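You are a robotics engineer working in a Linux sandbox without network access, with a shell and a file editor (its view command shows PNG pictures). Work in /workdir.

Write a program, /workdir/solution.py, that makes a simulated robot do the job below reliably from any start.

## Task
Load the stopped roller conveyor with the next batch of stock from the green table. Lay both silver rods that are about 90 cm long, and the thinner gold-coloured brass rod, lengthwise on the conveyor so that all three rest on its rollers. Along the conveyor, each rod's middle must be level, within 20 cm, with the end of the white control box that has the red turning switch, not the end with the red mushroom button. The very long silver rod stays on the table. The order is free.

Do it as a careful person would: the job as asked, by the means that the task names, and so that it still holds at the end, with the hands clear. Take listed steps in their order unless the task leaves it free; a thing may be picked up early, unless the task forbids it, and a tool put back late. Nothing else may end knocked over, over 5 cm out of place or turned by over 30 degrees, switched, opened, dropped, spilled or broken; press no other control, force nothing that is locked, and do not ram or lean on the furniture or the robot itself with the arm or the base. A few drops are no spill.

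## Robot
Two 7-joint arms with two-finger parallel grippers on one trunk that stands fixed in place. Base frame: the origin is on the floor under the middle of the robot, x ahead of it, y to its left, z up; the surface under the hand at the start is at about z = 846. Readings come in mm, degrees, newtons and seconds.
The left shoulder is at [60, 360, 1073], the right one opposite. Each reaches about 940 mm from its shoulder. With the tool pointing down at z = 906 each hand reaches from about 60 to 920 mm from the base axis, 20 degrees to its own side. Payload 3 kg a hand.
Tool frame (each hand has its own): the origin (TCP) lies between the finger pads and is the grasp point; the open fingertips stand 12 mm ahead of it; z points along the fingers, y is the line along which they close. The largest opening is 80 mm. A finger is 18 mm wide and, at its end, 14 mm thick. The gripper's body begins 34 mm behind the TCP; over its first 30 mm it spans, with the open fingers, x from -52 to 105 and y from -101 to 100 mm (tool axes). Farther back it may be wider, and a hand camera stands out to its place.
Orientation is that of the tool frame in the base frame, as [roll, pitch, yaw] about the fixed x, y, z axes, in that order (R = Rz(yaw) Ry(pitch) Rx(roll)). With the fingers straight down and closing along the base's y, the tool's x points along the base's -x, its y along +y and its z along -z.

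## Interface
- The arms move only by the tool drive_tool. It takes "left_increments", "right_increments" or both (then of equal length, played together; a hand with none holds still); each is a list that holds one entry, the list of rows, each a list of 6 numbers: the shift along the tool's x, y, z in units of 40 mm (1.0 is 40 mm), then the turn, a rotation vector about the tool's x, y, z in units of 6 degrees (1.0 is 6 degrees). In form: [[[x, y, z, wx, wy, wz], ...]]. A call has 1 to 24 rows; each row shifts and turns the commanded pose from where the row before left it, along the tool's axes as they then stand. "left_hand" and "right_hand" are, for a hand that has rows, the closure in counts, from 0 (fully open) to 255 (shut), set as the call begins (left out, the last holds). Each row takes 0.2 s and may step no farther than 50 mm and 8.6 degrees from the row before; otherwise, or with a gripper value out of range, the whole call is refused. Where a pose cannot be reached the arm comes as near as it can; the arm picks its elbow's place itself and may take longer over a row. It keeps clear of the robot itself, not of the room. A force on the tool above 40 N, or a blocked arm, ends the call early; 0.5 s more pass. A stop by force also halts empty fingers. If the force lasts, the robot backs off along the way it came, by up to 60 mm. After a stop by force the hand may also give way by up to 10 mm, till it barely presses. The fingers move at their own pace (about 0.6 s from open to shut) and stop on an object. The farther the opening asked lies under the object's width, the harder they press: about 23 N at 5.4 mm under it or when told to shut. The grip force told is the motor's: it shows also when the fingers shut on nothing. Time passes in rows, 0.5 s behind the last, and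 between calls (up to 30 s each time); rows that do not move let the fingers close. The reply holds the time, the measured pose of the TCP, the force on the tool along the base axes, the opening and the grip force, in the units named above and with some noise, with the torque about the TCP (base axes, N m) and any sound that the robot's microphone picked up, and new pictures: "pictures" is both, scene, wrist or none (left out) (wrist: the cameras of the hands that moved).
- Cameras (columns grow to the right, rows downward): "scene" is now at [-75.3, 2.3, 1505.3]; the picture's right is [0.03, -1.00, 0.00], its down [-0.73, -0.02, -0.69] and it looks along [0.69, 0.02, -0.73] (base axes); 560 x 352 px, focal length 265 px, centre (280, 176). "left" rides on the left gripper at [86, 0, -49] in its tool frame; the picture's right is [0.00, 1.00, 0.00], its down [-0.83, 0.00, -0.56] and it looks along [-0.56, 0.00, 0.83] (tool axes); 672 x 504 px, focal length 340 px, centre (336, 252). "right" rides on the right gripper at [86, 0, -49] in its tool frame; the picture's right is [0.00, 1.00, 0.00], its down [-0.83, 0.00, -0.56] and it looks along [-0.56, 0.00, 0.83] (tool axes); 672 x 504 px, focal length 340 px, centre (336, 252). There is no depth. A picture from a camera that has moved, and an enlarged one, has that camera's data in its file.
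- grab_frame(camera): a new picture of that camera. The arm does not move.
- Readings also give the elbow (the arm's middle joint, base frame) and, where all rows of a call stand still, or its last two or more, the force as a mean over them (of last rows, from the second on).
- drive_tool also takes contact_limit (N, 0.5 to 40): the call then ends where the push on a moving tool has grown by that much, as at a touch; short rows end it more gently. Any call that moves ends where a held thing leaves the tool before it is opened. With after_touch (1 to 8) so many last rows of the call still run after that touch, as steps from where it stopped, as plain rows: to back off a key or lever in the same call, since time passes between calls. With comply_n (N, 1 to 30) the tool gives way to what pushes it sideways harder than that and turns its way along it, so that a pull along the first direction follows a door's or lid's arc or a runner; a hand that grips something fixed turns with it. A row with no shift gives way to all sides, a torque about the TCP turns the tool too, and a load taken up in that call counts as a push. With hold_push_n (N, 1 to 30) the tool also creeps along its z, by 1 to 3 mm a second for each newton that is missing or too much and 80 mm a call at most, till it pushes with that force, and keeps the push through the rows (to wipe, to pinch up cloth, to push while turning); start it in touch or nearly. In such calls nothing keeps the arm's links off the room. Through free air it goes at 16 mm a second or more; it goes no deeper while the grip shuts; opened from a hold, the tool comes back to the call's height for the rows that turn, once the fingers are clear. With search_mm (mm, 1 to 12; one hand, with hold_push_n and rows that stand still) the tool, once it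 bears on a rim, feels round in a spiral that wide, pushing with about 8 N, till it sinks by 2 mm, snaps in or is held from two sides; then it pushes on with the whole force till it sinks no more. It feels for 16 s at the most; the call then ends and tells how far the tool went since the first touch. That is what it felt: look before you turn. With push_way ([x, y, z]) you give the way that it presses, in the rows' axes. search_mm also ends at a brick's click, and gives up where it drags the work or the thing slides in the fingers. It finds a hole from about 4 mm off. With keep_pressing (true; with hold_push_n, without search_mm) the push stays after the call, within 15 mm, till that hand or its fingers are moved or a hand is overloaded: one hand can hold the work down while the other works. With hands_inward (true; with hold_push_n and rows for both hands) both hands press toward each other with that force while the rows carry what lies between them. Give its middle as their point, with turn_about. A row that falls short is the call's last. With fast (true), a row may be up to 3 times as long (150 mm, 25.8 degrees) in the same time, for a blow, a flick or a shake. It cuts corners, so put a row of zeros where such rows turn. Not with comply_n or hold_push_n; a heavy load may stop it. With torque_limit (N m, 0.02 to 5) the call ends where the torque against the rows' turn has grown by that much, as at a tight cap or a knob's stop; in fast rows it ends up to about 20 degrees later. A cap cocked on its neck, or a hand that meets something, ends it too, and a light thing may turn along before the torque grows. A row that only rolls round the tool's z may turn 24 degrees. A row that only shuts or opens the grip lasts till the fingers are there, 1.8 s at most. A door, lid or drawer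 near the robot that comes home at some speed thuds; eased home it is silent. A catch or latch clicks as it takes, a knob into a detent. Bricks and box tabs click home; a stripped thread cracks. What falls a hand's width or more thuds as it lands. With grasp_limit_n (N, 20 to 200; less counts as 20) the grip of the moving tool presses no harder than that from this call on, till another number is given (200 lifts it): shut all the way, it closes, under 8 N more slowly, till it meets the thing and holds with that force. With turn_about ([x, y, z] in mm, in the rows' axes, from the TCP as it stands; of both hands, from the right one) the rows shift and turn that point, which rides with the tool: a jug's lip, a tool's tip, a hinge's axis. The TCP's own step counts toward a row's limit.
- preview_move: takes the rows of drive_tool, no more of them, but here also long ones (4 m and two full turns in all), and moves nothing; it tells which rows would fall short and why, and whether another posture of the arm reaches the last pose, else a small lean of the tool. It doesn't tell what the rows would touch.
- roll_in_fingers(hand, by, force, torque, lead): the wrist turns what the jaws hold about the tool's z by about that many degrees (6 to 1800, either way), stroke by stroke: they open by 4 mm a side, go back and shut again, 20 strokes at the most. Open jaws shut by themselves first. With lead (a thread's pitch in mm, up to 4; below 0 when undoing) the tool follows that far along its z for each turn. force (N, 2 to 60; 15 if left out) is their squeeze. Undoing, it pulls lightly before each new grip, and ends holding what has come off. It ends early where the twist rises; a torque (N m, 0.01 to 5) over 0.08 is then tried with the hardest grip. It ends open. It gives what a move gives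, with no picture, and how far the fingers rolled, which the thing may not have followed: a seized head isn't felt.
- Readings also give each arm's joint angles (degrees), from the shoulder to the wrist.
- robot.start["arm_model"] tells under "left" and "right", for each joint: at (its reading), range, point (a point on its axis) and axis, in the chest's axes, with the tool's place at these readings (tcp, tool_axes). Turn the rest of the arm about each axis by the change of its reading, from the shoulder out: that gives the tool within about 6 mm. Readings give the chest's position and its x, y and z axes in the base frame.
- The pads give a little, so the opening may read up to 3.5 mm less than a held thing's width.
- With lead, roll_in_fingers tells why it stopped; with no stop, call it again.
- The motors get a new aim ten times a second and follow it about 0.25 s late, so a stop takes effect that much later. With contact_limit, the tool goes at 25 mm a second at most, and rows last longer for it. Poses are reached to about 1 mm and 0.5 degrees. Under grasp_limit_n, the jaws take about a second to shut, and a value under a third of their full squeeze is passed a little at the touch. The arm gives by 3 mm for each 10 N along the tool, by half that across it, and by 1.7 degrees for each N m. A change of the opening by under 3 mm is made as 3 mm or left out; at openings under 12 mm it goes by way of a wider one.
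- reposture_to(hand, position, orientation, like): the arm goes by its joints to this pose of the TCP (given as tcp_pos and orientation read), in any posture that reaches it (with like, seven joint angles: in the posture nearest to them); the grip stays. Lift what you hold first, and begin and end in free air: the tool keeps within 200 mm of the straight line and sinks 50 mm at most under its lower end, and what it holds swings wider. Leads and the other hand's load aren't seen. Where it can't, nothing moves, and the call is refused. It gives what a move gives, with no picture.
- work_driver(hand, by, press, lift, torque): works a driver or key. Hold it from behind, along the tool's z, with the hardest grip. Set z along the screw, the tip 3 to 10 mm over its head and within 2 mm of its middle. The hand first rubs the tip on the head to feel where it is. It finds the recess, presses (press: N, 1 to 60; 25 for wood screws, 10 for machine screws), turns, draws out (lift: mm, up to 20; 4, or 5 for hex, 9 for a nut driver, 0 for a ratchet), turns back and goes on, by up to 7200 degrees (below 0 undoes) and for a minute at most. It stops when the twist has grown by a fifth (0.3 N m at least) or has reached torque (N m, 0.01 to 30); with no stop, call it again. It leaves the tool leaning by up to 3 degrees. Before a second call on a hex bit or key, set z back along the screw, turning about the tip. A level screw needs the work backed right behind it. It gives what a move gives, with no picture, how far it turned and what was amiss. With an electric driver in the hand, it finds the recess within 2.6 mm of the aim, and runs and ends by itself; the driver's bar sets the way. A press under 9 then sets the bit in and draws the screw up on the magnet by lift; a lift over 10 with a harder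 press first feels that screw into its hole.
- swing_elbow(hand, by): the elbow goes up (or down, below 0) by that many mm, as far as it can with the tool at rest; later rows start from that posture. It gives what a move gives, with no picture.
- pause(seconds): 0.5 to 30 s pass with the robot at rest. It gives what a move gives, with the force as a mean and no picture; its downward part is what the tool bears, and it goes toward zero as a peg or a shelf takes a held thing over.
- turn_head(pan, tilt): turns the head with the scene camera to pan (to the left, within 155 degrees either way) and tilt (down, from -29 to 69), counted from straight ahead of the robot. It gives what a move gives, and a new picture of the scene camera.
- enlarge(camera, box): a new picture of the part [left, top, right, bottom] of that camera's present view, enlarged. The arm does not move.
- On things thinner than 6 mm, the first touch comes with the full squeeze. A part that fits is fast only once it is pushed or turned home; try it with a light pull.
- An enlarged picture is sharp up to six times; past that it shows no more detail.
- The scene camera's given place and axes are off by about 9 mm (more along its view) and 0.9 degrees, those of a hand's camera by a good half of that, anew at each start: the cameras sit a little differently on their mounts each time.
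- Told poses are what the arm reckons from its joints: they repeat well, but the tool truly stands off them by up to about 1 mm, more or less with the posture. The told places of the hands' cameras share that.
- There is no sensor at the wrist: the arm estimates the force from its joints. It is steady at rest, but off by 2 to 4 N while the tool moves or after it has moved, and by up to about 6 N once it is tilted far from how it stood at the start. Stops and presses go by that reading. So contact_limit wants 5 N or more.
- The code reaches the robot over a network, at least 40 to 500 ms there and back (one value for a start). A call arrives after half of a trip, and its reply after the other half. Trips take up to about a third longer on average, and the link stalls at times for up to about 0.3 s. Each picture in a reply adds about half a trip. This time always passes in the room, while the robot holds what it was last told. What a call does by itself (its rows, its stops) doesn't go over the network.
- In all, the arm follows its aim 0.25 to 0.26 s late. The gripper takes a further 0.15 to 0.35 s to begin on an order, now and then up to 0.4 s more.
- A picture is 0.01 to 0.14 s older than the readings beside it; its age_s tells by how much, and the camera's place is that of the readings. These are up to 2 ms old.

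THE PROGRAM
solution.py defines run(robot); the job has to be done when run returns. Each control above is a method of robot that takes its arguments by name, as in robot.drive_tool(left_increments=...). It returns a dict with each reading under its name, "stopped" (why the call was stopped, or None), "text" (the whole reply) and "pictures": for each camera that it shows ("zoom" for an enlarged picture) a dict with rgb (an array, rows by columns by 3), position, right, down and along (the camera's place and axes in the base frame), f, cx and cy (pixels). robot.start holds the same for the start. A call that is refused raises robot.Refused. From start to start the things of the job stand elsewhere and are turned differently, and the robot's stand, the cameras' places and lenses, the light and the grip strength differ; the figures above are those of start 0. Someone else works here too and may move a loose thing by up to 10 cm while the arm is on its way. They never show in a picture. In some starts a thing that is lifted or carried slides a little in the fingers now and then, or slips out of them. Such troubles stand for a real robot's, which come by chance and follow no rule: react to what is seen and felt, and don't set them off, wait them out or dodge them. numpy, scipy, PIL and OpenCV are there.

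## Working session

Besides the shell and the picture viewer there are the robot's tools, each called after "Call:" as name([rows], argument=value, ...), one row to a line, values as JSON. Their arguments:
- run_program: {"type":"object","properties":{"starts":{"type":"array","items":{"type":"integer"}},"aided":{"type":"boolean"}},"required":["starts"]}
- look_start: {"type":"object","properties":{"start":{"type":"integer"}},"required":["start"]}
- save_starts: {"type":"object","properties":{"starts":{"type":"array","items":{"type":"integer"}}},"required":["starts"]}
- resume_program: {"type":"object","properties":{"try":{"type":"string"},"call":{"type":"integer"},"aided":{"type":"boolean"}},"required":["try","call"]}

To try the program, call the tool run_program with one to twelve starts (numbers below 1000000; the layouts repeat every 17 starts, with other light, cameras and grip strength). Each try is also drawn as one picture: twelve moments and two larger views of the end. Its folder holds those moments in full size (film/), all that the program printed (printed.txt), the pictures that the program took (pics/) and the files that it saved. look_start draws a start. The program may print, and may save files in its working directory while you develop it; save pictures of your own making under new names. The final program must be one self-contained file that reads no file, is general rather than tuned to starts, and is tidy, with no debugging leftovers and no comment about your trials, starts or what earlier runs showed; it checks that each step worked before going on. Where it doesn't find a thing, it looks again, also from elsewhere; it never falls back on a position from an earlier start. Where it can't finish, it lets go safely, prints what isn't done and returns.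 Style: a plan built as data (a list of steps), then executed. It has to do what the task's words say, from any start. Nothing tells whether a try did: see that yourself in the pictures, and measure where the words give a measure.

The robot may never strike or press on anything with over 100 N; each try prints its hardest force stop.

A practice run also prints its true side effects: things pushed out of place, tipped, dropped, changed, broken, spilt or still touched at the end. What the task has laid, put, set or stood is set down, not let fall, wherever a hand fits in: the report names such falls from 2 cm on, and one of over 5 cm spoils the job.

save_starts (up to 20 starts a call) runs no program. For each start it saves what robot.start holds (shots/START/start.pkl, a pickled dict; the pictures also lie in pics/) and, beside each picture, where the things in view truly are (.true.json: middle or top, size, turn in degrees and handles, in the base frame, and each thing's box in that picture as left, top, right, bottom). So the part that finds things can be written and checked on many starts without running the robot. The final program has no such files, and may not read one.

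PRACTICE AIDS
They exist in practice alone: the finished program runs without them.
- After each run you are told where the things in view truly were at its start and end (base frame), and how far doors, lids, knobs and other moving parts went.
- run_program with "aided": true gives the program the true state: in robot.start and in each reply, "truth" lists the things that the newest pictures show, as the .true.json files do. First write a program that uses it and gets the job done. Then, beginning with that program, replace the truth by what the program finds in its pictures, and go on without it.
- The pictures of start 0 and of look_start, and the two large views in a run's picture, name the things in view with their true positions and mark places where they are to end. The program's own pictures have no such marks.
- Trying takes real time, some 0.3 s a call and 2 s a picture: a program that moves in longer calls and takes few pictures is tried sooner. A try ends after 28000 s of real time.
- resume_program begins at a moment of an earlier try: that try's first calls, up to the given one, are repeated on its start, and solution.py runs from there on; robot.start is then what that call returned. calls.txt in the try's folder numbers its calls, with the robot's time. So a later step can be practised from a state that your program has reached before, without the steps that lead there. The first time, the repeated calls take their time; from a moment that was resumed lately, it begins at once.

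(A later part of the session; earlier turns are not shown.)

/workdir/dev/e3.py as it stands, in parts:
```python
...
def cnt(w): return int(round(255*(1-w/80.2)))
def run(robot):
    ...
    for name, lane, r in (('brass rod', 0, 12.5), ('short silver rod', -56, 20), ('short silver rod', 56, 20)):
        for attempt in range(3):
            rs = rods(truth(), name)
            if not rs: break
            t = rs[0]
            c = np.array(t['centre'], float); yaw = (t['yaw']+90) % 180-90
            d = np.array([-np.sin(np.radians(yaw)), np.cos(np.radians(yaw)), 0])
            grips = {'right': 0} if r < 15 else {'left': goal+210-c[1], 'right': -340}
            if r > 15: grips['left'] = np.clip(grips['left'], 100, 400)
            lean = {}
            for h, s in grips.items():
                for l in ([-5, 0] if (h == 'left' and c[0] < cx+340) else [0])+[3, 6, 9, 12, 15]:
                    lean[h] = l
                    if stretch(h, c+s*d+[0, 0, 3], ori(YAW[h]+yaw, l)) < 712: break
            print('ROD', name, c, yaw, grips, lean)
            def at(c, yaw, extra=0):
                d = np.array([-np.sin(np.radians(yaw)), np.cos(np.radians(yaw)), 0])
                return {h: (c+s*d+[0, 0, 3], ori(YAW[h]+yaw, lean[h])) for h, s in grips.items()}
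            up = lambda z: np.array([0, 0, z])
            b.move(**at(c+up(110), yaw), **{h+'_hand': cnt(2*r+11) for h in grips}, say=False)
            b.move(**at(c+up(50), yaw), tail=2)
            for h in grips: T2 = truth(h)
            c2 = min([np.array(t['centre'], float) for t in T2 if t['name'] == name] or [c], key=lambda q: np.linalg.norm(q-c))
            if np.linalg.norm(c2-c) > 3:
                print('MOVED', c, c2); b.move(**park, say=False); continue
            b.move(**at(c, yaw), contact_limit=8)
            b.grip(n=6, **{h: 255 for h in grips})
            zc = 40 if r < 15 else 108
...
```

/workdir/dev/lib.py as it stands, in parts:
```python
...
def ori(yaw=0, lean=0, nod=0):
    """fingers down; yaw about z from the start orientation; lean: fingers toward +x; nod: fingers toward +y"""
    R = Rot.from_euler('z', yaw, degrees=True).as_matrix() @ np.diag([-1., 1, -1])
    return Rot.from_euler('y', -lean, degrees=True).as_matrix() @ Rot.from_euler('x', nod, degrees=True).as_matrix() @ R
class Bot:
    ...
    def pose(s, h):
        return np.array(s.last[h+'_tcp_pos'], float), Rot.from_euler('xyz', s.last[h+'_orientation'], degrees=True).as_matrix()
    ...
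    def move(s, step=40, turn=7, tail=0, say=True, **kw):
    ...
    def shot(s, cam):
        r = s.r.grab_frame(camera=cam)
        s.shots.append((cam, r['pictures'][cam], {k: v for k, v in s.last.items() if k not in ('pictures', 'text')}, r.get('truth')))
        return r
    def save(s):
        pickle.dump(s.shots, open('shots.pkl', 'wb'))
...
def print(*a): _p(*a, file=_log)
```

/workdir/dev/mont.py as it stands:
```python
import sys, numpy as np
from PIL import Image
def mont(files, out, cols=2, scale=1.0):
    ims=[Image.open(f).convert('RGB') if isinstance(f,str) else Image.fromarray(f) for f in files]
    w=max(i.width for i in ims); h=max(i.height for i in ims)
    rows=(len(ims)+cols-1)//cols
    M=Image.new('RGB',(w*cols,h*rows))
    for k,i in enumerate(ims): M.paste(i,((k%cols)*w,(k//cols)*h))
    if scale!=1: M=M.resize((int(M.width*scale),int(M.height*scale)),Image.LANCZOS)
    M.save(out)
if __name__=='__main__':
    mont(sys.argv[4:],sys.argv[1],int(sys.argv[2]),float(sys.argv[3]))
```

Call:
run_program(starts=[13,5,10], aided=true)

```text
start 13: the program ran to its end; ended at 81 s after 45 calls; force stops 0; side effects: short rod is still touched; picture: runs/006_start13/film.png
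truly, at the start (base frame, mm): short silver rod middle [780.0, 140.0, 870.0], turned 0.0 degrees; roller conveyor top [475.0, -150.0, 850.0], turned 0.0 degrees; short silver rod middle [879.0, 86.0, 870.0], turned -1.0 degrees; brass rod middle [671.0, -365.0, 862.0], turned 0.0 degrees; red power switch middle [670.0, 195.0, 911.0], turned to 90.0 degrees (shut 0.0, open 90.0); black direction switch middle [670.0, 265.0, 912.0], turned to 0.0 degrees (shut 0.0, open 60.0); conveyor roller middle [475.0, 109.0, 825.0], turned to 0.0 degrees (shut 0.0, open 360.0); conveyor roller middle [475.0, -286.0, 825.0], turned to 0.0 degrees (shut 0.0, open 360.0); green start button middle [670.0, 330.0, 906.0], slid to -0.0 (shut 0.0, open 5.0); conveyor roller middle [475.0, 307.0, 825.0], turned to 0.0 degrees (shut 0.0, open 360.0); conveyor roller middle [475.0, -88.0, 825.0], turned to 0.0 degrees (shut 0.0, open 360.0); black stop button middle [670.0, 395.0, 906.0], slid to -0.0 (shut 0.0, open 5.0); conveyor roller middle [475.0, -484.0, 825.0], turned to 0.0 degrees (shut 0.0, open 360.0); blue index button middle [670.0, 465.0, 906.0], slid to -0.0 (shut 0.0, open 5.0)
truly, at the end (base frame, mm): short silver rod middle [419.0, 139.0, 870.0], turned 0.0 degrees; roller conveyor top [475.0, -150.0, 850.0], turned 0.0 degrees; short silver rod middle [883.0, 86.0, 880.0], turned -1.0 degrees; brass rod middle [475.0, 90.0, 862.0], turned 0.0 degrees; long silver rod middle [941.0, -150.0, 870.0], turned 0.0 degrees; black direction switch middle [670.0, 265.0, 912.0], turned to 0.0 degrees (shut 0.0, open 60.0); red power switch middle [670.0, 195.0, 911.0], turned to 90.0 degrees (shut 0.0, open 90.0); conveyor roller middle [475.0, -286.0, 825.0], turned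 to 0.1 degrees (shut 0.0, open 360.0); conveyor roller middle [475.0, 307.0, 825.0], turned to 0.1 degrees (shut 0.0, open 360.0); conveyor roller middle [475.0, -88.0, 825.0], turned to 0.1 degrees (shut 0.0, open 360.0); conveyor roller middle [475.0, 505.0, 825.0], turned to 0.1 degrees (shut 0.0, open 360.0)
truly, parts that move: red power switch turns from 0 (shut) to 90 (open) degrees: 90 at the start, 90 to 90 on the way, 90 at the end; black direction switch turns from 0 (shut) to 60 (open) degrees: 0 at the start, 0 to 0 on the way, 0 at the end; conveyor roller turns from 0 (shut) to 360 (open) degrees: 0 at the start, 0 to 0.1 on the way, 0.1 at the end; conveyor roller turns from 0 (shut) to 360 (open) degrees: 0 at the start, 0 to 0.1 on the way, 0.1 at the end; green start button slides from 0 (shut) to 5 (open) mm: -0 at the start, -0 to -0 on the way, -0 at the end; conveyor roller turns from 0 (shut) to 360 (open) degrees: 0 at the start, 0 to 0.1 on the way, 0.1 at the end; conveyor roller turns from 0 (shut) to 360 (open) degrees: 0 at the start, 0 to 0.1 on the way, 0.1 at the end; black stop button slides from 0 (shut) to 5 (open) mm: -0 at the start, -0 to -0 on the way, -0 at the end

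start 5: the program ran to its end; ended at 116 s after 49 calls; force stops 0; side effects: none; picture: runs/006_start5/film.png
truly, at the start (base frame, mm): short silver rod middle [725.0, 160.0, 870.0], turned 177.0 degrees; roller conveyor top [425.0, -200.0, 850.0], turned 0.0 degrees; short silver rod middle [815.0, 90.0, 870.0], turned 0.0 degrees; brass rod middle [619.0, -367.0, 862.0], turned -179.0 degrees; red power switch middle [620.0, 145.0, 911.0], turned to 90.0 degrees (shut 0.0, open 90.0); black direction switch middle [620.0, 215.0, 912.0], turned to 0.0 degrees (shut 0.0, open 60.0); green start button middle [620.0, 280.0, 906.0], slid to -0.0 (shut 0.0, open 5.0); conveyor roller middle [425.0, -336.0, 825.0], turned to 0.0 degrees (shut 0.0, open 360.0); black stop button middle [620.0, 345.0, 906.0], slid to -0.0 (shut 0.0, open 5.0); conveyor roller middle [425.0, -138.0, 825.0], turned to 0.0 degrees (shut 0.0, open 360.0); blue index button middle [620.0, 415.0, 906.0], slid to -0.0 (shut 0.0, open 5.0); conveyor roller middle [425.0, -534.0, 825.0], turned to 0.0 degrees (shut 0.0, open 360.0); conveyor roller middle [425.0, 257.0, 825.0], turned to 0.0 degrees (shut 0.0, open 360.0); conveyor roller middle [425.0, 59.0, 825.0], turned to 0.0 degrees (shut 0.0, open 360.0); red emergency stop middle [620.0, 485.0, 927.0], slid to 0.0 (shut 0.0, open 8.0)
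truly, at the end (base frame, mm): short silver rod middle [368.0, 160.0, 870.0], turned 180.0 degrees; roller conveyor top [425.0, -200.0, 850.0], turned 0.0 degrees; short silver rod middle [481.0, 89.0, 870.0], turned 0.0 degrees; brass rod middle [425.0, 40.0, 862.0], turned 180.0 degrees; red emergency stop middle [620.0, 485.0, 927.0], slid to 0.0 (shut 0.0, open 8.0); blue index button middle [620.0, 415.0, 906.0], slid to -0.0 (shut 0.0, open 5.0); black stop button middle [620.0, 345.0, 906.0], slid to -0.0 (shut 0.0, open 5.0); conveyor roller middle [425.0, 455.0, 825.0], turned to 0.0 degrees (shut 0.0, open 360.0); conveyor roller middle [425.0, -534.0, 825.0], turned to 0.0 degrees (shut 0.0, open 360.0); green start button middle [620.0, 280.0, 906.0], slid to -0.0 (shut 0.0, open 5.0); conveyor roller middle [425.0, -336.0, 825.0], turned to 0.0 degrees (shut 0.0, open 360.0); rubber stamp middle [600.0, 680.0, 889.0], turned 90.0 degrees; conveyor roller middle [425.0, 652.0, 825.0], turned to 0.0 degrees (shut 0.0, open 360.0); black direction switch middle [620.0, 215.0, 912.0], turned to 0.0 degrees (shut 0.0, open 60.0); conveyor roller middle [425.0, 257.0, 825.0], turned to 0.0 degrees (shut 0.0, open 360.0)
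truly, parts that move: red power switch turns from 0 (shut) to 90 (open) degrees: 90 at the start, 90 to 90 on the way, 90 at the end; black direction switch turns from 0 (shut) to 60 (open) degrees: 0 at the start, 0 to 0 on the way, 0 at the end; green start button slides from 0 (shut) to 5 (open) mm: -0 at the start, -0 to -0 on the way, -0 at the end; conveyor roller turns from 0 (shut) to 360 (open) degrees: 0 at the start, 0 to 0 on the way, 0 at the end; black stop button slides from 0 (shut) to 5 (open) mm: -0 at the start, -0 to -0 on the way, -0 at the end; conveyor roller turns from 0 (shut) to 360 (open) degrees: 0 at the start, 0 to 0.2 on the way, 0.2 at the end; blue index button slides from 0 (shut) to 5 (open) mm: -0 at the start, -0 to -0 on the way, -0 at the end; conveyor roller turns from 0 (shut) to 360 (open) degrees: 0 at the start, 0 to 0 on the way, 0 at the end

start 10: the program ran to its end; ended at 101 s after 50 calls; force stops 0; side effects: none; picture: runs/006_start10/film.png
truly, at the start (base frame, mm): short silver rod middle [730.0, 140.0, 870.0], turned 0.0 degrees; roller conveyor top [425.0, -150.0, 850.0], turned 0.0 degrees; short silver rod middle [815.0, 140.0, 870.0], turned 0.0 degrees; brass rod middle [570.0, -426.0, 862.0], turned 3.0 degrees; red power switch middle [620.0, 195.0, 911.0], turned to 90.0 degrees (shut 0.0, open 90.0); black direction switch middle [620.0, 265.0, 912.0], turned to 0.0 degrees (shut 0.0, open 60.0); green start button middle [620.0, 330.0, 906.0], slid to -0.0 (shut 0.0, open 5.0); black stop button middle [620.0, 395.0, 906.0], slid to -0.0 (shut 0.0, open 5.0); conveyor roller middle [425.0, -286.0, 825.0], turned to 0.0 degrees (shut 0.0, open 360.0); conveyor roller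 middle [425.0, -484.0, 825.0], turned to 0.0 degrees (shut 0.0, open 360.0); conveyor roller middle [425.0, 109.0, 825.0], turned to 0.0 degrees (shut 0.0, open 360.0); blue index button middle [620.0, 465.0, 906.0], slid to -0.0 (shut 0.0, open 5.0); conveyor roller middle [425.0, 307.0, 825.0], turned to 0.0 degrees (shut 0.0, open 360.0); conveyor roller middle [425.0, -88.0, 825.0], turned to 0.0 degrees (shut 0.0, open 360.0)
truly, at the end (base frame, mm): short silver rod middle [369.0, 139.0, 870.0], turned 0.0 degrees; roller conveyor top [425.0, -150.0, 850.0], turned 0.0 degrees; short silver rod middle [481.0, 141.0, 870.0], turned 0.0 degrees; brass rod middle [425.0, 90.0, 862.0], turned 0.0 degrees; red emergency stop middle [620.0, 535.0, 927.0], slid to 0.0 (shut 0.0, open 8.0); blue index button middle [620.0, 465.0, 906.0], slid to -0.0 (shut 0.0, open 5.0); black stop button middle [620.0, 395.0, 906.0], slid to -0.0 (shut 0.0, open 5.0); green start button middle [620.0, 330.0, 906.0], slid to -0.0 (shut 0.0, open 5.0); conveyor roller middle [425.0, -484.0, 825.0], turned to 0.0 degrees (shut 0.0, open 360.0); conveyor roller middle [425.0, 505.0, 825.0], turned to -1.0 degrees (shut 0.0, open 360.0); black direction switch middle [620.0, 265.0, 912.0], turned to 0.0 degrees (shut 0.0, open 60.0); conveyor roller middle [425.0, 307.0, 825.0], turned to -0.6 degrees (shut 0.0, open 360.0); conveyor roller middle [425.0, -286.0, 825.0], turned to 0.1 degrees (shut 0.0, open 360.0); conveyor roller middle [425.0, -682.0, 825.0], turned to 0.0 degrees (shut 0.0, open 360.0); rubber stamp middle [600.0, 730.0, 889.0], turned 90.0 degrees; conveyor roller middle [425.0, 702.0, 825.0], turned to 0.0 degrees (shut 0.0, open 360.0)
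truly, parts that move: red power switch turns from 0 (shut) to 90 (open) degrees: 90 at the start, 90 to 90 on the way, 90 at the end; black direction switch turns from 0 (shut) to 60 (open) degrees: 0 at the start, 0 to 0 on the way, 0 at the end; green start button slides from 0 (shut) to 5 (open) mm: -0 at the start, -0 to -0 on the way, -0 at the end; black stop button slides from 0 (shut) to 5 (open) mm: -0 at the start, -0 to -0 on the way, -0 at the end; conveyor roller turns from 0 (shut) to 360 (open) degrees: 0 at the start, 0 to 0.1 on the way, 0.1 at the end; conveyor roller turns from 0 (shut) to 360 (open) degrees: 0 at the start, 0 to 0 on the way, 0 at the end; conveyor roller turns from 0 (shut) to 360 (open) degrees: 0 at the start, 0 to 1 on the way, 0 at the end; blue index button slides from 0 (shut) to 5 (open) mm: -0 at the start, -0 to -0 on the way, -0 at the end
```

```bash
cd /workdir; tail -52 runs/006_start13/log.txt | grep -v "^chest\|^head\|elbow" | cut -c1-250 | tail -42; grep -h "ROD\|MOVED\|LOST\|stopped" runs/006_start{5,10}/log.txt | cut -c1-300
```

```text
t 71.6 left to [883.78 359.96 923.  ] err [-0.28 -0.66  0.  ] [-0.05  0.1  -0.01] F [-0.3, -1.2, 0.0] T [0.27, -0.03, 0.36] w 50.8 0.1 q [10.4, 61.6, -21.5, 48.8, 21.0, 63.5, -97.9] None
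t 71.6 right to [ 873.07 -253.95  923.  ] err [-0.47 -1.25 -1.2 ] [ 0.2  -0.   -0.11] F [-0.5, 0.5, -0.5] T [0.37, 0.02, -0.16] w 50.8 0.0 q [18.8, 65.2, -27.0, 42.8, 25.3, 69.9, -88.7] None
    T short silver rod [419.0, 139.0, 870.0] 0.0 0
    T short silver rod [879.0, 86.0, 870.0] -1.0 0
    T brass rod [475.0, 90.0, 862.0] 0.0 0
    T long silver rod [940.0, -150.0, 870.0] 0.0 0
    T short silver rod [419.0, 139.0, 870.0] 0.0 0
    T short silver rod [879.0, 86.0, 870.0] -1.0 0
    T brass rod [475.0, 90.0, 862.0] 0.0 0
    T long silver rod [940.0, -150.0, 870.0] 0.0 0
t 74.6 left to [883.78 359.96 873.  ] err [ 0.42  0.04 14.2 ] [-0.06 -0.   -0.01] F [0.4, 0.0, -0.4] T [0.07, 0.07, 0.08] w 50.8 0.0 q [10.0, 64.1, -20.5, 49.3, 20.9, 60.4, -98.0] stopped in row 2 (left hand): the force on the tool changed by as much
t 74.6 right to [ 873.07 -253.95  873.  ] err [-0.07 -0.15  9.2 ] [-0.1   0.1   0.29] F [-0.7, -0.3, 0.0] T [0.12, -0.01, -0.16] w 50.8 0.1 q [18.6, 68.0, -25.9, 43.2, 25.0, 66.7, -88.9] stopped in row 2 (left hand): the force on the tool changed by 
grip left 255 32.2 11.2 F [-3.5, -0.7, 9.2] T [0.32, 0.25, 0.07] [883.9, 360.3, 892.0] [171.0, -0.2, 88.7]
grip right 255 40.0 37.9 F [0.0, 1.7, -0.5] T [-0.21, 0.03, -0.32] [872.8, -254.2, 882.3] [-174.1, 0.0, -91.1]
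t 78.3 left to [883.78 359.96 981.  ] err [ -0.18   0.24 -76.9 ] [ 0.04 -0.1  -0.21] F [-0.3, -0.7, -2.0] T [0.16, 0.04, 0.21] w 0.0 29.1 q [10.1, 62.4, -20.5, 49.9, 20.4, 61.3, -98.1] stopped in row 2 (left hand): the held thing left the tool; the c
t 78.3 right to [ 873.07 -253.95  981.  ] err [  0.23   0.35 -81.6 ] [-0.3   0.2  -0.11] F [0.1, -0.5, -3.3] T [0.24, 0.12, -0.15] w 39.7 37.4 q [18.5, 67.1, -26.0, 42.2, 24.4, 68.6, -88.2] stopped in row 2 (left hand): the held thing left the tool; 
LOST t: 78.3
left_tcp_pos: [883.6, 360.2, 904.1]
left_orientation: [170.9, -0.2, 88.8]
left_ft_force: [-0.3, -0.7, -2.0]
left_ft_torque: [0.16, 0.04, 0.21]
left_gripper_width: 0.0
left_gripper_force: 29.1
left_joint angles: [10.1, 62.4, -20.5, 49.9, 20.4, 61.3, -98.1]
right_tcp_pos: [873.3, -253.6, 899.4]
right_orientation: [-174.2, -0.2, -91.1]
right_ft_force: [0.1, -0.5, -3.3]
right_ft_torque: [0.24, 0.12, -0.15]
right_gripper_width: 39.7
right_gripper_force: 37.4
right_joint angles: [18.5, 67.1, -26.0, 42.2, 24.4, 68.6, -88.2]
left joints allow a turn about the tool's z of: [120.0, -220.0]
right joints allow a turn about the tool's z of: [210.0, -130.0]
stopped in row 2 (left hand): the held thing left the tool; the commanded pose is now the measured one
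    T short silver rod [419.0, 139.0, 870.0] 0.0 0
    T short silver rod [883.0, 86.0, 880.0] -1.0 2
    T brass rod [475.0, 90.0, 862.0] 0.0 0
    T long silver rod [941.0, -150.0, 870.0] 0.0 0
    T short silver rod [419.0, 139.0, 870.0] 0.0 0
    T short silver rod [883.0, 86.0, 880.0] -1.0 2
    T brass rod [475.0, 90.0, 862.0] 0.0 0
    T long silver rod [941.0, -150.0, 870.0] 0.0 0
ROD brass rod [ 619. -367.  862.] 1.0 {'right': 0} {'right': 0}
ROD short silver rod [725. 160. 870.] -3.0 {'left': np.float64(150.0), 'right': -340} {'left': -5, 'right': 0}
ROD short silver rod [815.  90. 870.] 0.0 {'left': np.float64(220.0), 'right': -340} {'left': 0, 'right': 0}
ROD brass rod [ 570. -426.  862.] 3.0 {'right': 0} {'right': 0}
t 12.2 right to [ 570. -426.  865.] err [0.8 0.6 5.6] [-0.21  0.19  0.2 ] F [-1.9, 0.4, 3.5] T [-0.03, -0.21, 0.1] w 35.8 0.0 q [13.1, 14.6, -19.7, 134.4, 8.7, 32.3, -106.6] stopped in row 2 (right hand): the force on the tool changed by as much as was asked; the commanded pose now lies on the row's
ROD short silver rod [730. 140. 870.] 0.0 {'left': np.float64(220.0), 'right': -340} {'left': -5, 'right': 0}
t 48.1 left to [730. 360. 873.] err [0.8 0.  6. ] [-0.   0.2 -0. ] F [2.7, -0.7, -1.6] T [-0.09, 0.01, -0.03] w 50.5 0.1 q [13.5, 37.8, -16.1, 93.2, 11.8, 55.9, -96.9] stopped in row 2 (left hand): the force on the tool changed by as much as was asked; the commanded pose now lies on the row's line, 
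t 48.1 right to [ 730. -200.  873.] err [ 0.  -0.3  4.8] [ 0.1 -0.1  0.3] F [-2.4, 0.6, 0.9] T [0.05, -0.29, -0.07] w 50.9 0.0 q [25.7, 38.2, -14.4, 93.7, 11.8, 49.5, -83.7] stopped in row 2 (left hand): the force on the tool changed by as much as was asked; the commanded pose now lies on the row's 
ROD short silver rod [815. 140. 870.] 0.0 {'left': np.float64(220.0), 'right': -340} {'left': 0, 'right': 0}
```

```bash
cd /workdir; cat > dev/e4.py <<'EOF'
def run(robot):
    b = Bot(robot)
    b.move(left=([500, 50, 1350], ori(0, -15)), right=([450, -480, 1200], ori(90)), tail=3, left_hand=93)
    b.last = robot.turn_head(pan=5, tilt=12)
    out = []
    def zoom(P, half):
        p = b.r.grab_frame(camera='scene')['pictures']['scene']
        d = np.array(P)-p['position']; z = d@p['along']
        u, v = p['cx']+p['f']*d@p['right']/z, p['cy']+p['f']*d@p['down']/z
        k = half*p['f']/z
        r = robot.enlarge(camera='scene', box=[int(u-k), int(v-k*.75), int(u+k), int(v+k*.75)])
        out.append((r['pictures']['zoom'], b.pose('left')))
    zoom([500, 50, 1390], 135)
    b.move(left=([500, 50, 1350], ori(-90, -15)), tail=3)
    zoom([500, 60, 1390], 135)
    b.move(left=([450, 480, 1200], ori(-90)), tail=3)
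    b.move(right=([560, 0, 1020], ori(90)), tail=3); b.shot('right')
    b.move(right=([660, 0, 1020], ori(90)), tail=3); b.shot('right')
    b.move(right=([450, -480, 1200], ori(90)))
    for x in (560, 670, 760):
        b.move(left=([x, 560, 1020], ori(-90)), tail=3, left_hand=0); b.shot('left')
    pickle.dump(out, open('zoom.pkl', 'wb')); b.save()
EOF
cat dev/lib.py dev/e4.py > solution.py
```

```text
(no output)
```

Call:
run_program(starts=[0])

```text
start 0: the program ran to its end; ended at 37 s after 19 calls; force stops 0; side effects: none; picture: runs/007_start0/film.png
truly, at the start (base frame, mm): short silver rod middle [800.0, 204.0, 870.0], turned 0.0 degrees; roller conveyor top [475.0, -150.0, 850.0], turned 0.0 degrees; short silver rod middle [865.0, 140.0, 870.0], turned 0.0 degrees; brass rod middle [641.0, -298.0, 862.0], turned 177.0 degrees; red power switch middle [670.0, 195.0, 911.0], turned to 90.0 degrees (shut 0.0, open 90.0); black direction switch middle [670.0, 265.0, 912.0], turned to 0.0 degrees (shut 0.0, open 60.0); green start button middle [670.0, 330.0, 906.0], slid to -0.0 (shut 0.0, open 5.0); conveyor roller middle [475.0, -286.0, 825.0], turned to 0.0 degrees (shut 0.0, open 360.0); conveyor roller middle [475.0, -88.0, 825.0], turned to 0.0 degrees (shut 0.0, open 360.0); black stop button middle [670.0, 395.0, 906.0], slid to -0.0 (shut 0.0, open 5.0); conveyor roller middle [475.0, 109.0, 825.0], turned to 0.0 degrees (shut 0.0, open 360.0); conveyor roller middle [475.0, 307.0, 825.0], turned to 0.0 degrees (shut 0.0, open 360.0); blue index button middle [670.0, 465.0, 906.0], slid to -0.0 (shut 0.0, open 5.0); conveyor roller middle [475.0, -484.0, 825.0], turned to 0.0 degrees (shut 0.0, open 360.0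); red emergency stop middle [670.0, 535.0, 927.0], slid to 0.0 (shut 0.0, open 8.0); conveyor roller middle [475.0, 505.0, 825.0], turned to 0.0 degrees (shut 0.0, open 360.0)
truly, at the end (base frame, mm): short silver rod middle [800.0, 204.0, 870.0], turned 0.0 degrees; roller conveyor top [475.0, -150.0, 850.0], turned 0.0 degrees; short silver rod middle [865.0, 140.0, 870.0], turned 0.0 degrees; brass rod middle [641.0, -298.0, 862.0], turned 177.0 degrees; red emergency stop middle [670.0, 535.0, 927.0], slid to 0.0 (shut 0.0, open 8.0); blue index button middle [670.0, 465.0, 906.0], slid to -0.0 (shut 0.0, open 5.0); black stop button middle [670.0, 395.0, 906.0], slid to -0.0 (shut 0.0, open 5.0); rubber stamp middle [650.0, 730.0, 889.0], turned 90.0 degrees; green start button middle [670.0, 330.0, 906.0], slid to -0.0 (shut 0.0, open 5.0); black direction switch middle [670.0, 265.0, 912.0], turned to 0.0 degrees (shut 0.0, open 60.0); conveyor roller middle [475.0, 505.0, 825.0], turned to 0.0 degrees (shut 0.0, open 360.0); conveyor roller middle [475.0, 702.0, 825.0], turned to 0.0 degrees (shut 0.0, open 360.0); conveyor roller middle [475.0, -484.0, 825.0], turned to 0.0 degrees (shut 0.0, open 360.0); red power switch middle [670.0, 195.0, 911.0], turned to 90.0 degrees (shut 0.0, open 90.0); conveyor roller middle [475.0, -286.0, 825.0], turned to 0.0 degrees (shut 0.0, open 360.0); conveyor roller middle [475.0, 307.0, 825.0], turned to 0.0 degrees (shut 0.0, open 360.0)
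truly, parts that move: red power switch turns from 0 (shut) to 90 (open) degrees: 90 at the start, 90 to 90 on the way, 90 at the end; black direction switch turns from 0 (shut) to 60 (open) degrees: 0 at the start, 0 to 0 on the way, 0 at the end; green start button slides from 0 (shut) to 5 (open) mm: -0 at the start, -0 to -0 on the way, -0 at the end; conveyor roller turns from 0 (shut) to 360 (open) degrees: 0 at the start, 0 to 0 on the way, 0 at the end; conveyor roller turns from 0 (shut) to 360 (open) degrees: 0 at the start, 0 to 0 on the way, 0 at the end; black stop button slides from 0 (shut) to 5 (open) mm: -0 at the start, -0 to -0 on the way, -0 at the end; conveyor roller turns from 0 (shut) to 360 (open) degrees: 0 at the start, 0 to 0 on the way, 0 at the end; conveyor roller turns from 0 (shut) to 360 (open) degrees: 0 at the start, 0 to 0 on the way, 0 at the end
```

```bash
cd /workdir; cat > dev/z.py <<'EOF'
import pickle, numpy as np, cv2, sys
sys.path.insert(0,'dev')
from mont import mont
from PIL import Image, ImageDraw
Z=pickle.load(open('runs/007_start0/zoom.pkl','rb'))
def proj(p,P):
    d=P-p['position']; z=d@p['along']
    return p['cx']+p['f']*(d@p['right'])/z, p['cy']+p['f']*(d@p['down'])/z
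outs=[]
for (p,(t,R)),ax in zip(Z,(1,0)):
    print(p['rgb'].shape,p['f'])
    a=np.arange(-125,125,1/3); zz=np.arange(-110,30,1/3)
    A,ZZ=np.meshgrid(a,zz); P=t+A[...,None]*R[:,ax]+ZZ[...,None]*R[:,2]
    u,v=proj(p,P); im=Image.fromarray(cv2.remap(p['rgb'],u.astype('f4'),v.astype('f4'),cv2.INTER_CUBIC)); d=ImageDraw.Draw(im)
    for k in range(-120,125,20): d.line([(k+125)*3,0,(k+125)*3,420],fill=(255,0,0) if k==0 else (0,160,255)); d.text(((k+125)*3+2,405),str(k))
    for k in range(-100,30,20): d.line([0,(k+110)*3,750,(k+110)*3],fill=(255,0,0) if k==0 else (0,160,255)); d.text((2,(k+110)*3),str(k))
    outs.append(np.array(im))
S=pickle.load(open('runs/007_start0/shots.pkl','rb'))
outs+=[S[i][1]['rgb'] for i in (1,2)]
mont(outs,'pics/a.png',2)
EOF
python3 dev/z.py
```

```text
(352, 560, 3) 1014.3
(352, 560, 3) 1014.3
```

View /workdir/pics/a.png

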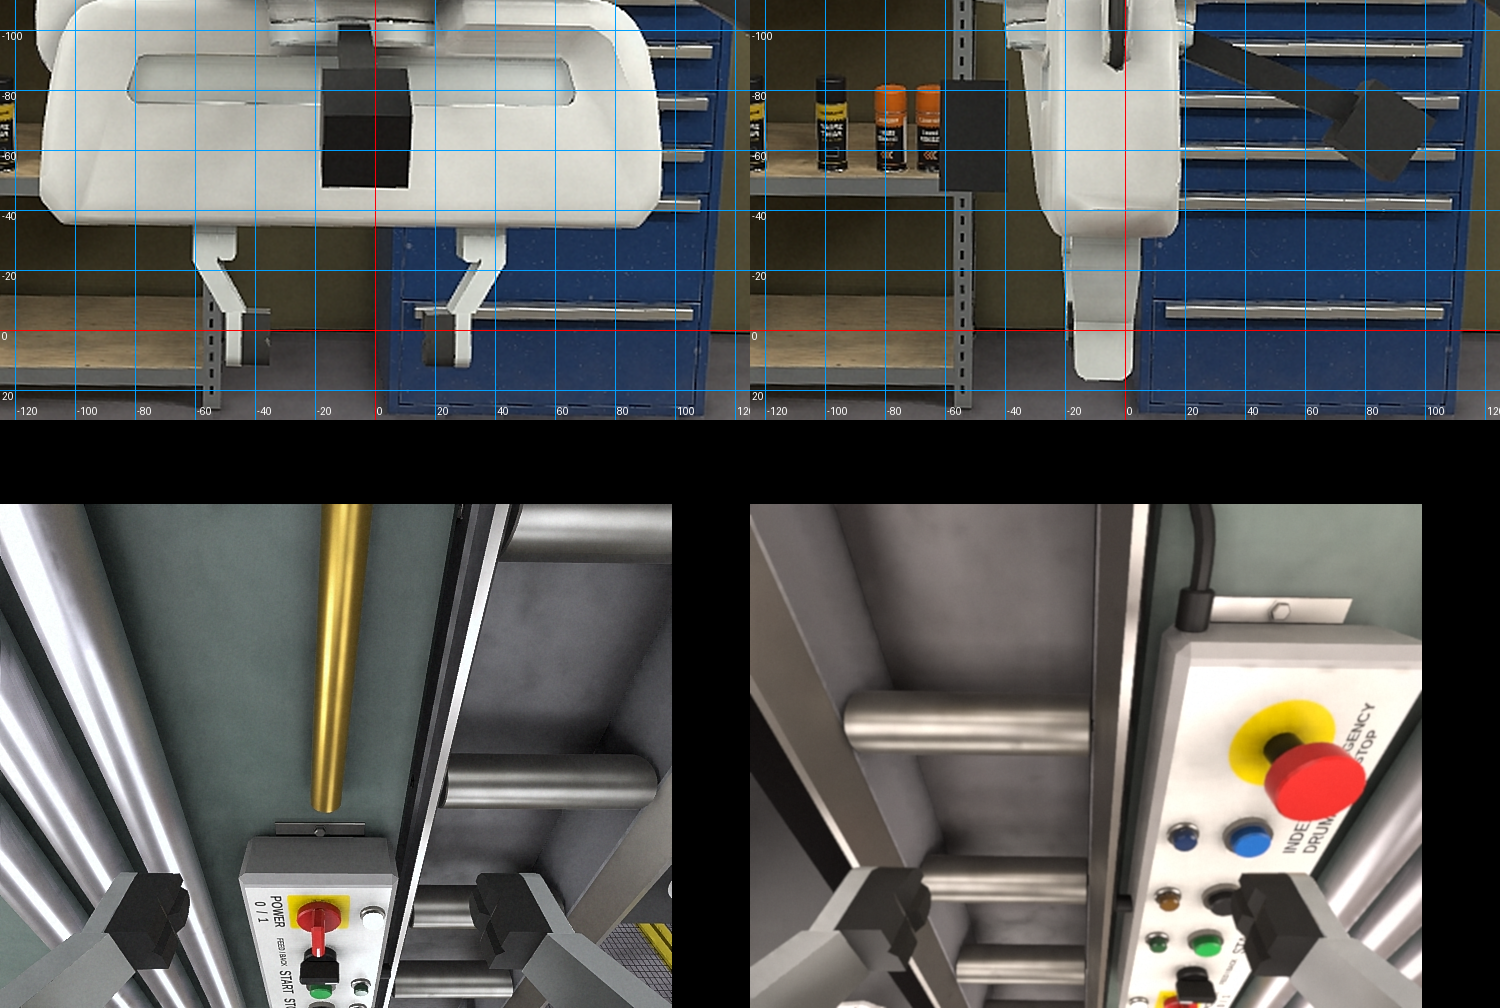

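```bash
cd /workdir; cat > dev/xs.py <<'EOF'
import pickle, numpy as np, cv2
from PIL import Image, ImageDraw
S=pickle.load(open('runs/007_start0/shots.pkl','rb'))[2:5]
def proj(p,P):
    d=P-p['position']; z=d@p['along']
    return p['cx']+p['f']*(d@p['right'])/z, p['cy']+p['f']*(d@p['down'])/z
xs=np.arange(570,770,.4); ys=np.arange(620,480,-.4)
rows=[]
for z in (900,938):
  r=[]
  for c,p,l,t in S:
    X,Y=np.meshgrid(xs,ys); u,v=proj(p,np.stack([X,Y,X*0+z],-1))
    im=cv2.remap(p['rgb'],u.astype('f4'),v.astype('f4'),cv2.INTER_LINEAR)
    im=Image.fromarray(np.clip((im/255.)**.7*255,0,255).astype('u1')); d=ImageDraw.Draw(im)
    for x in range(-90,100,10):
        u=(670+x-570)*2.5; d.line([u,0,u,60 if x%50 else 350],fill='cyan'); d.text((u-8,62+(x//10%2)*10),str(x),fill='magenta')
    for y in range(490,620,20): d.text((0,(620-y)*2.5-5),'-'+str(y),fill='magenta')
    r.append(np.array(im))
  rows.append(np.hstack(r))
Image.fromarray(np.vstack(rows)).save('pics/a.png')
EOF
python3 dev/xs.py
```

```text
(no output)
```

View /workdir/pics/a.png

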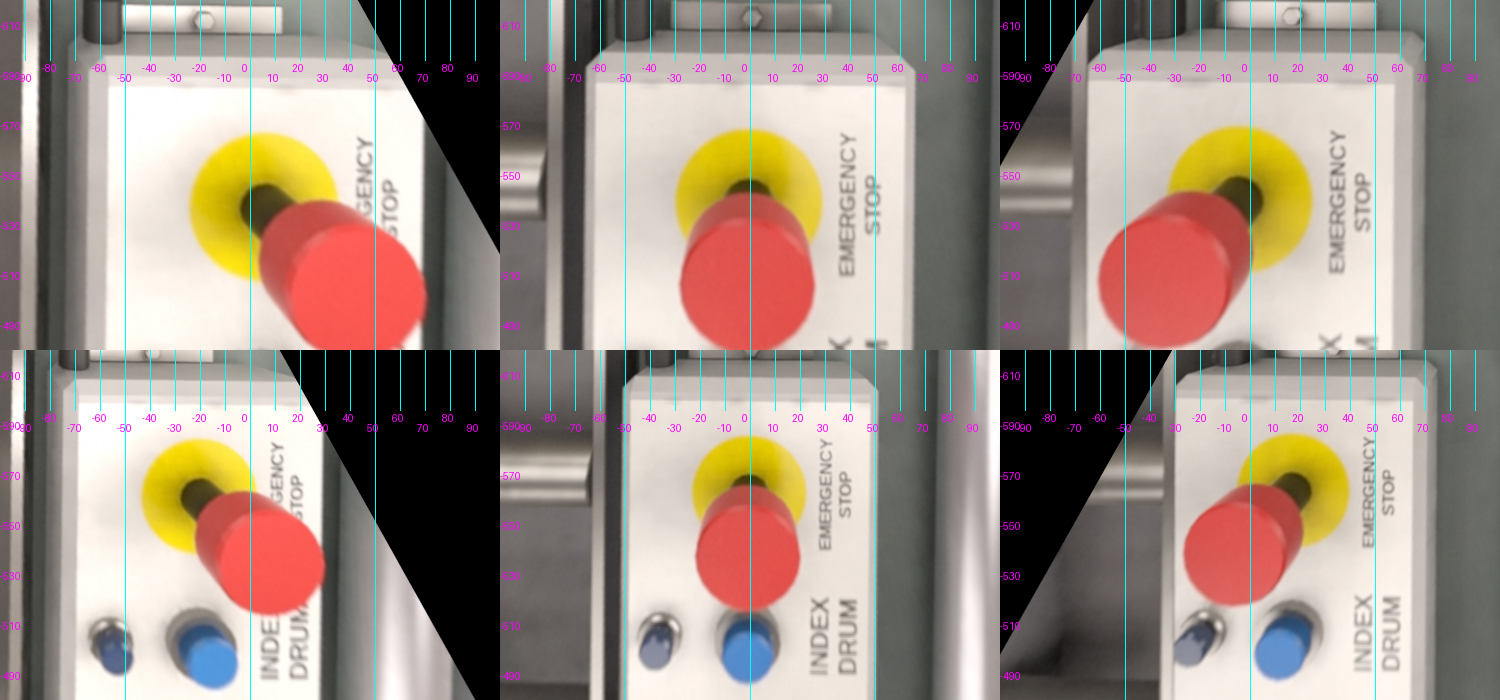

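```bash
cd /workdir; python3 - <<'EOF'
s=open('dev/e3.py').read()
s=s.replace("""            if r > 15: grips['left'] = np.clip(grips['left'], 100, 400)
""","""            if r > 15:
                grips['left'] = np.clip(grips['left'], 100, 400) if c[0] > cx+345 else goal-45-c[1]
                grips['right'] = -380
""").replace("([-5, 0] if (h == 'left' and c[0] < cx+340) else [0])","[0]").replace("cnt(2*r+11)","cnt(2*r+6)")
open('dev/e3.py','w').write(s)
EOF
cat dev/lib.py dev/e3.py > solution.py
```

```text
(no output)
```

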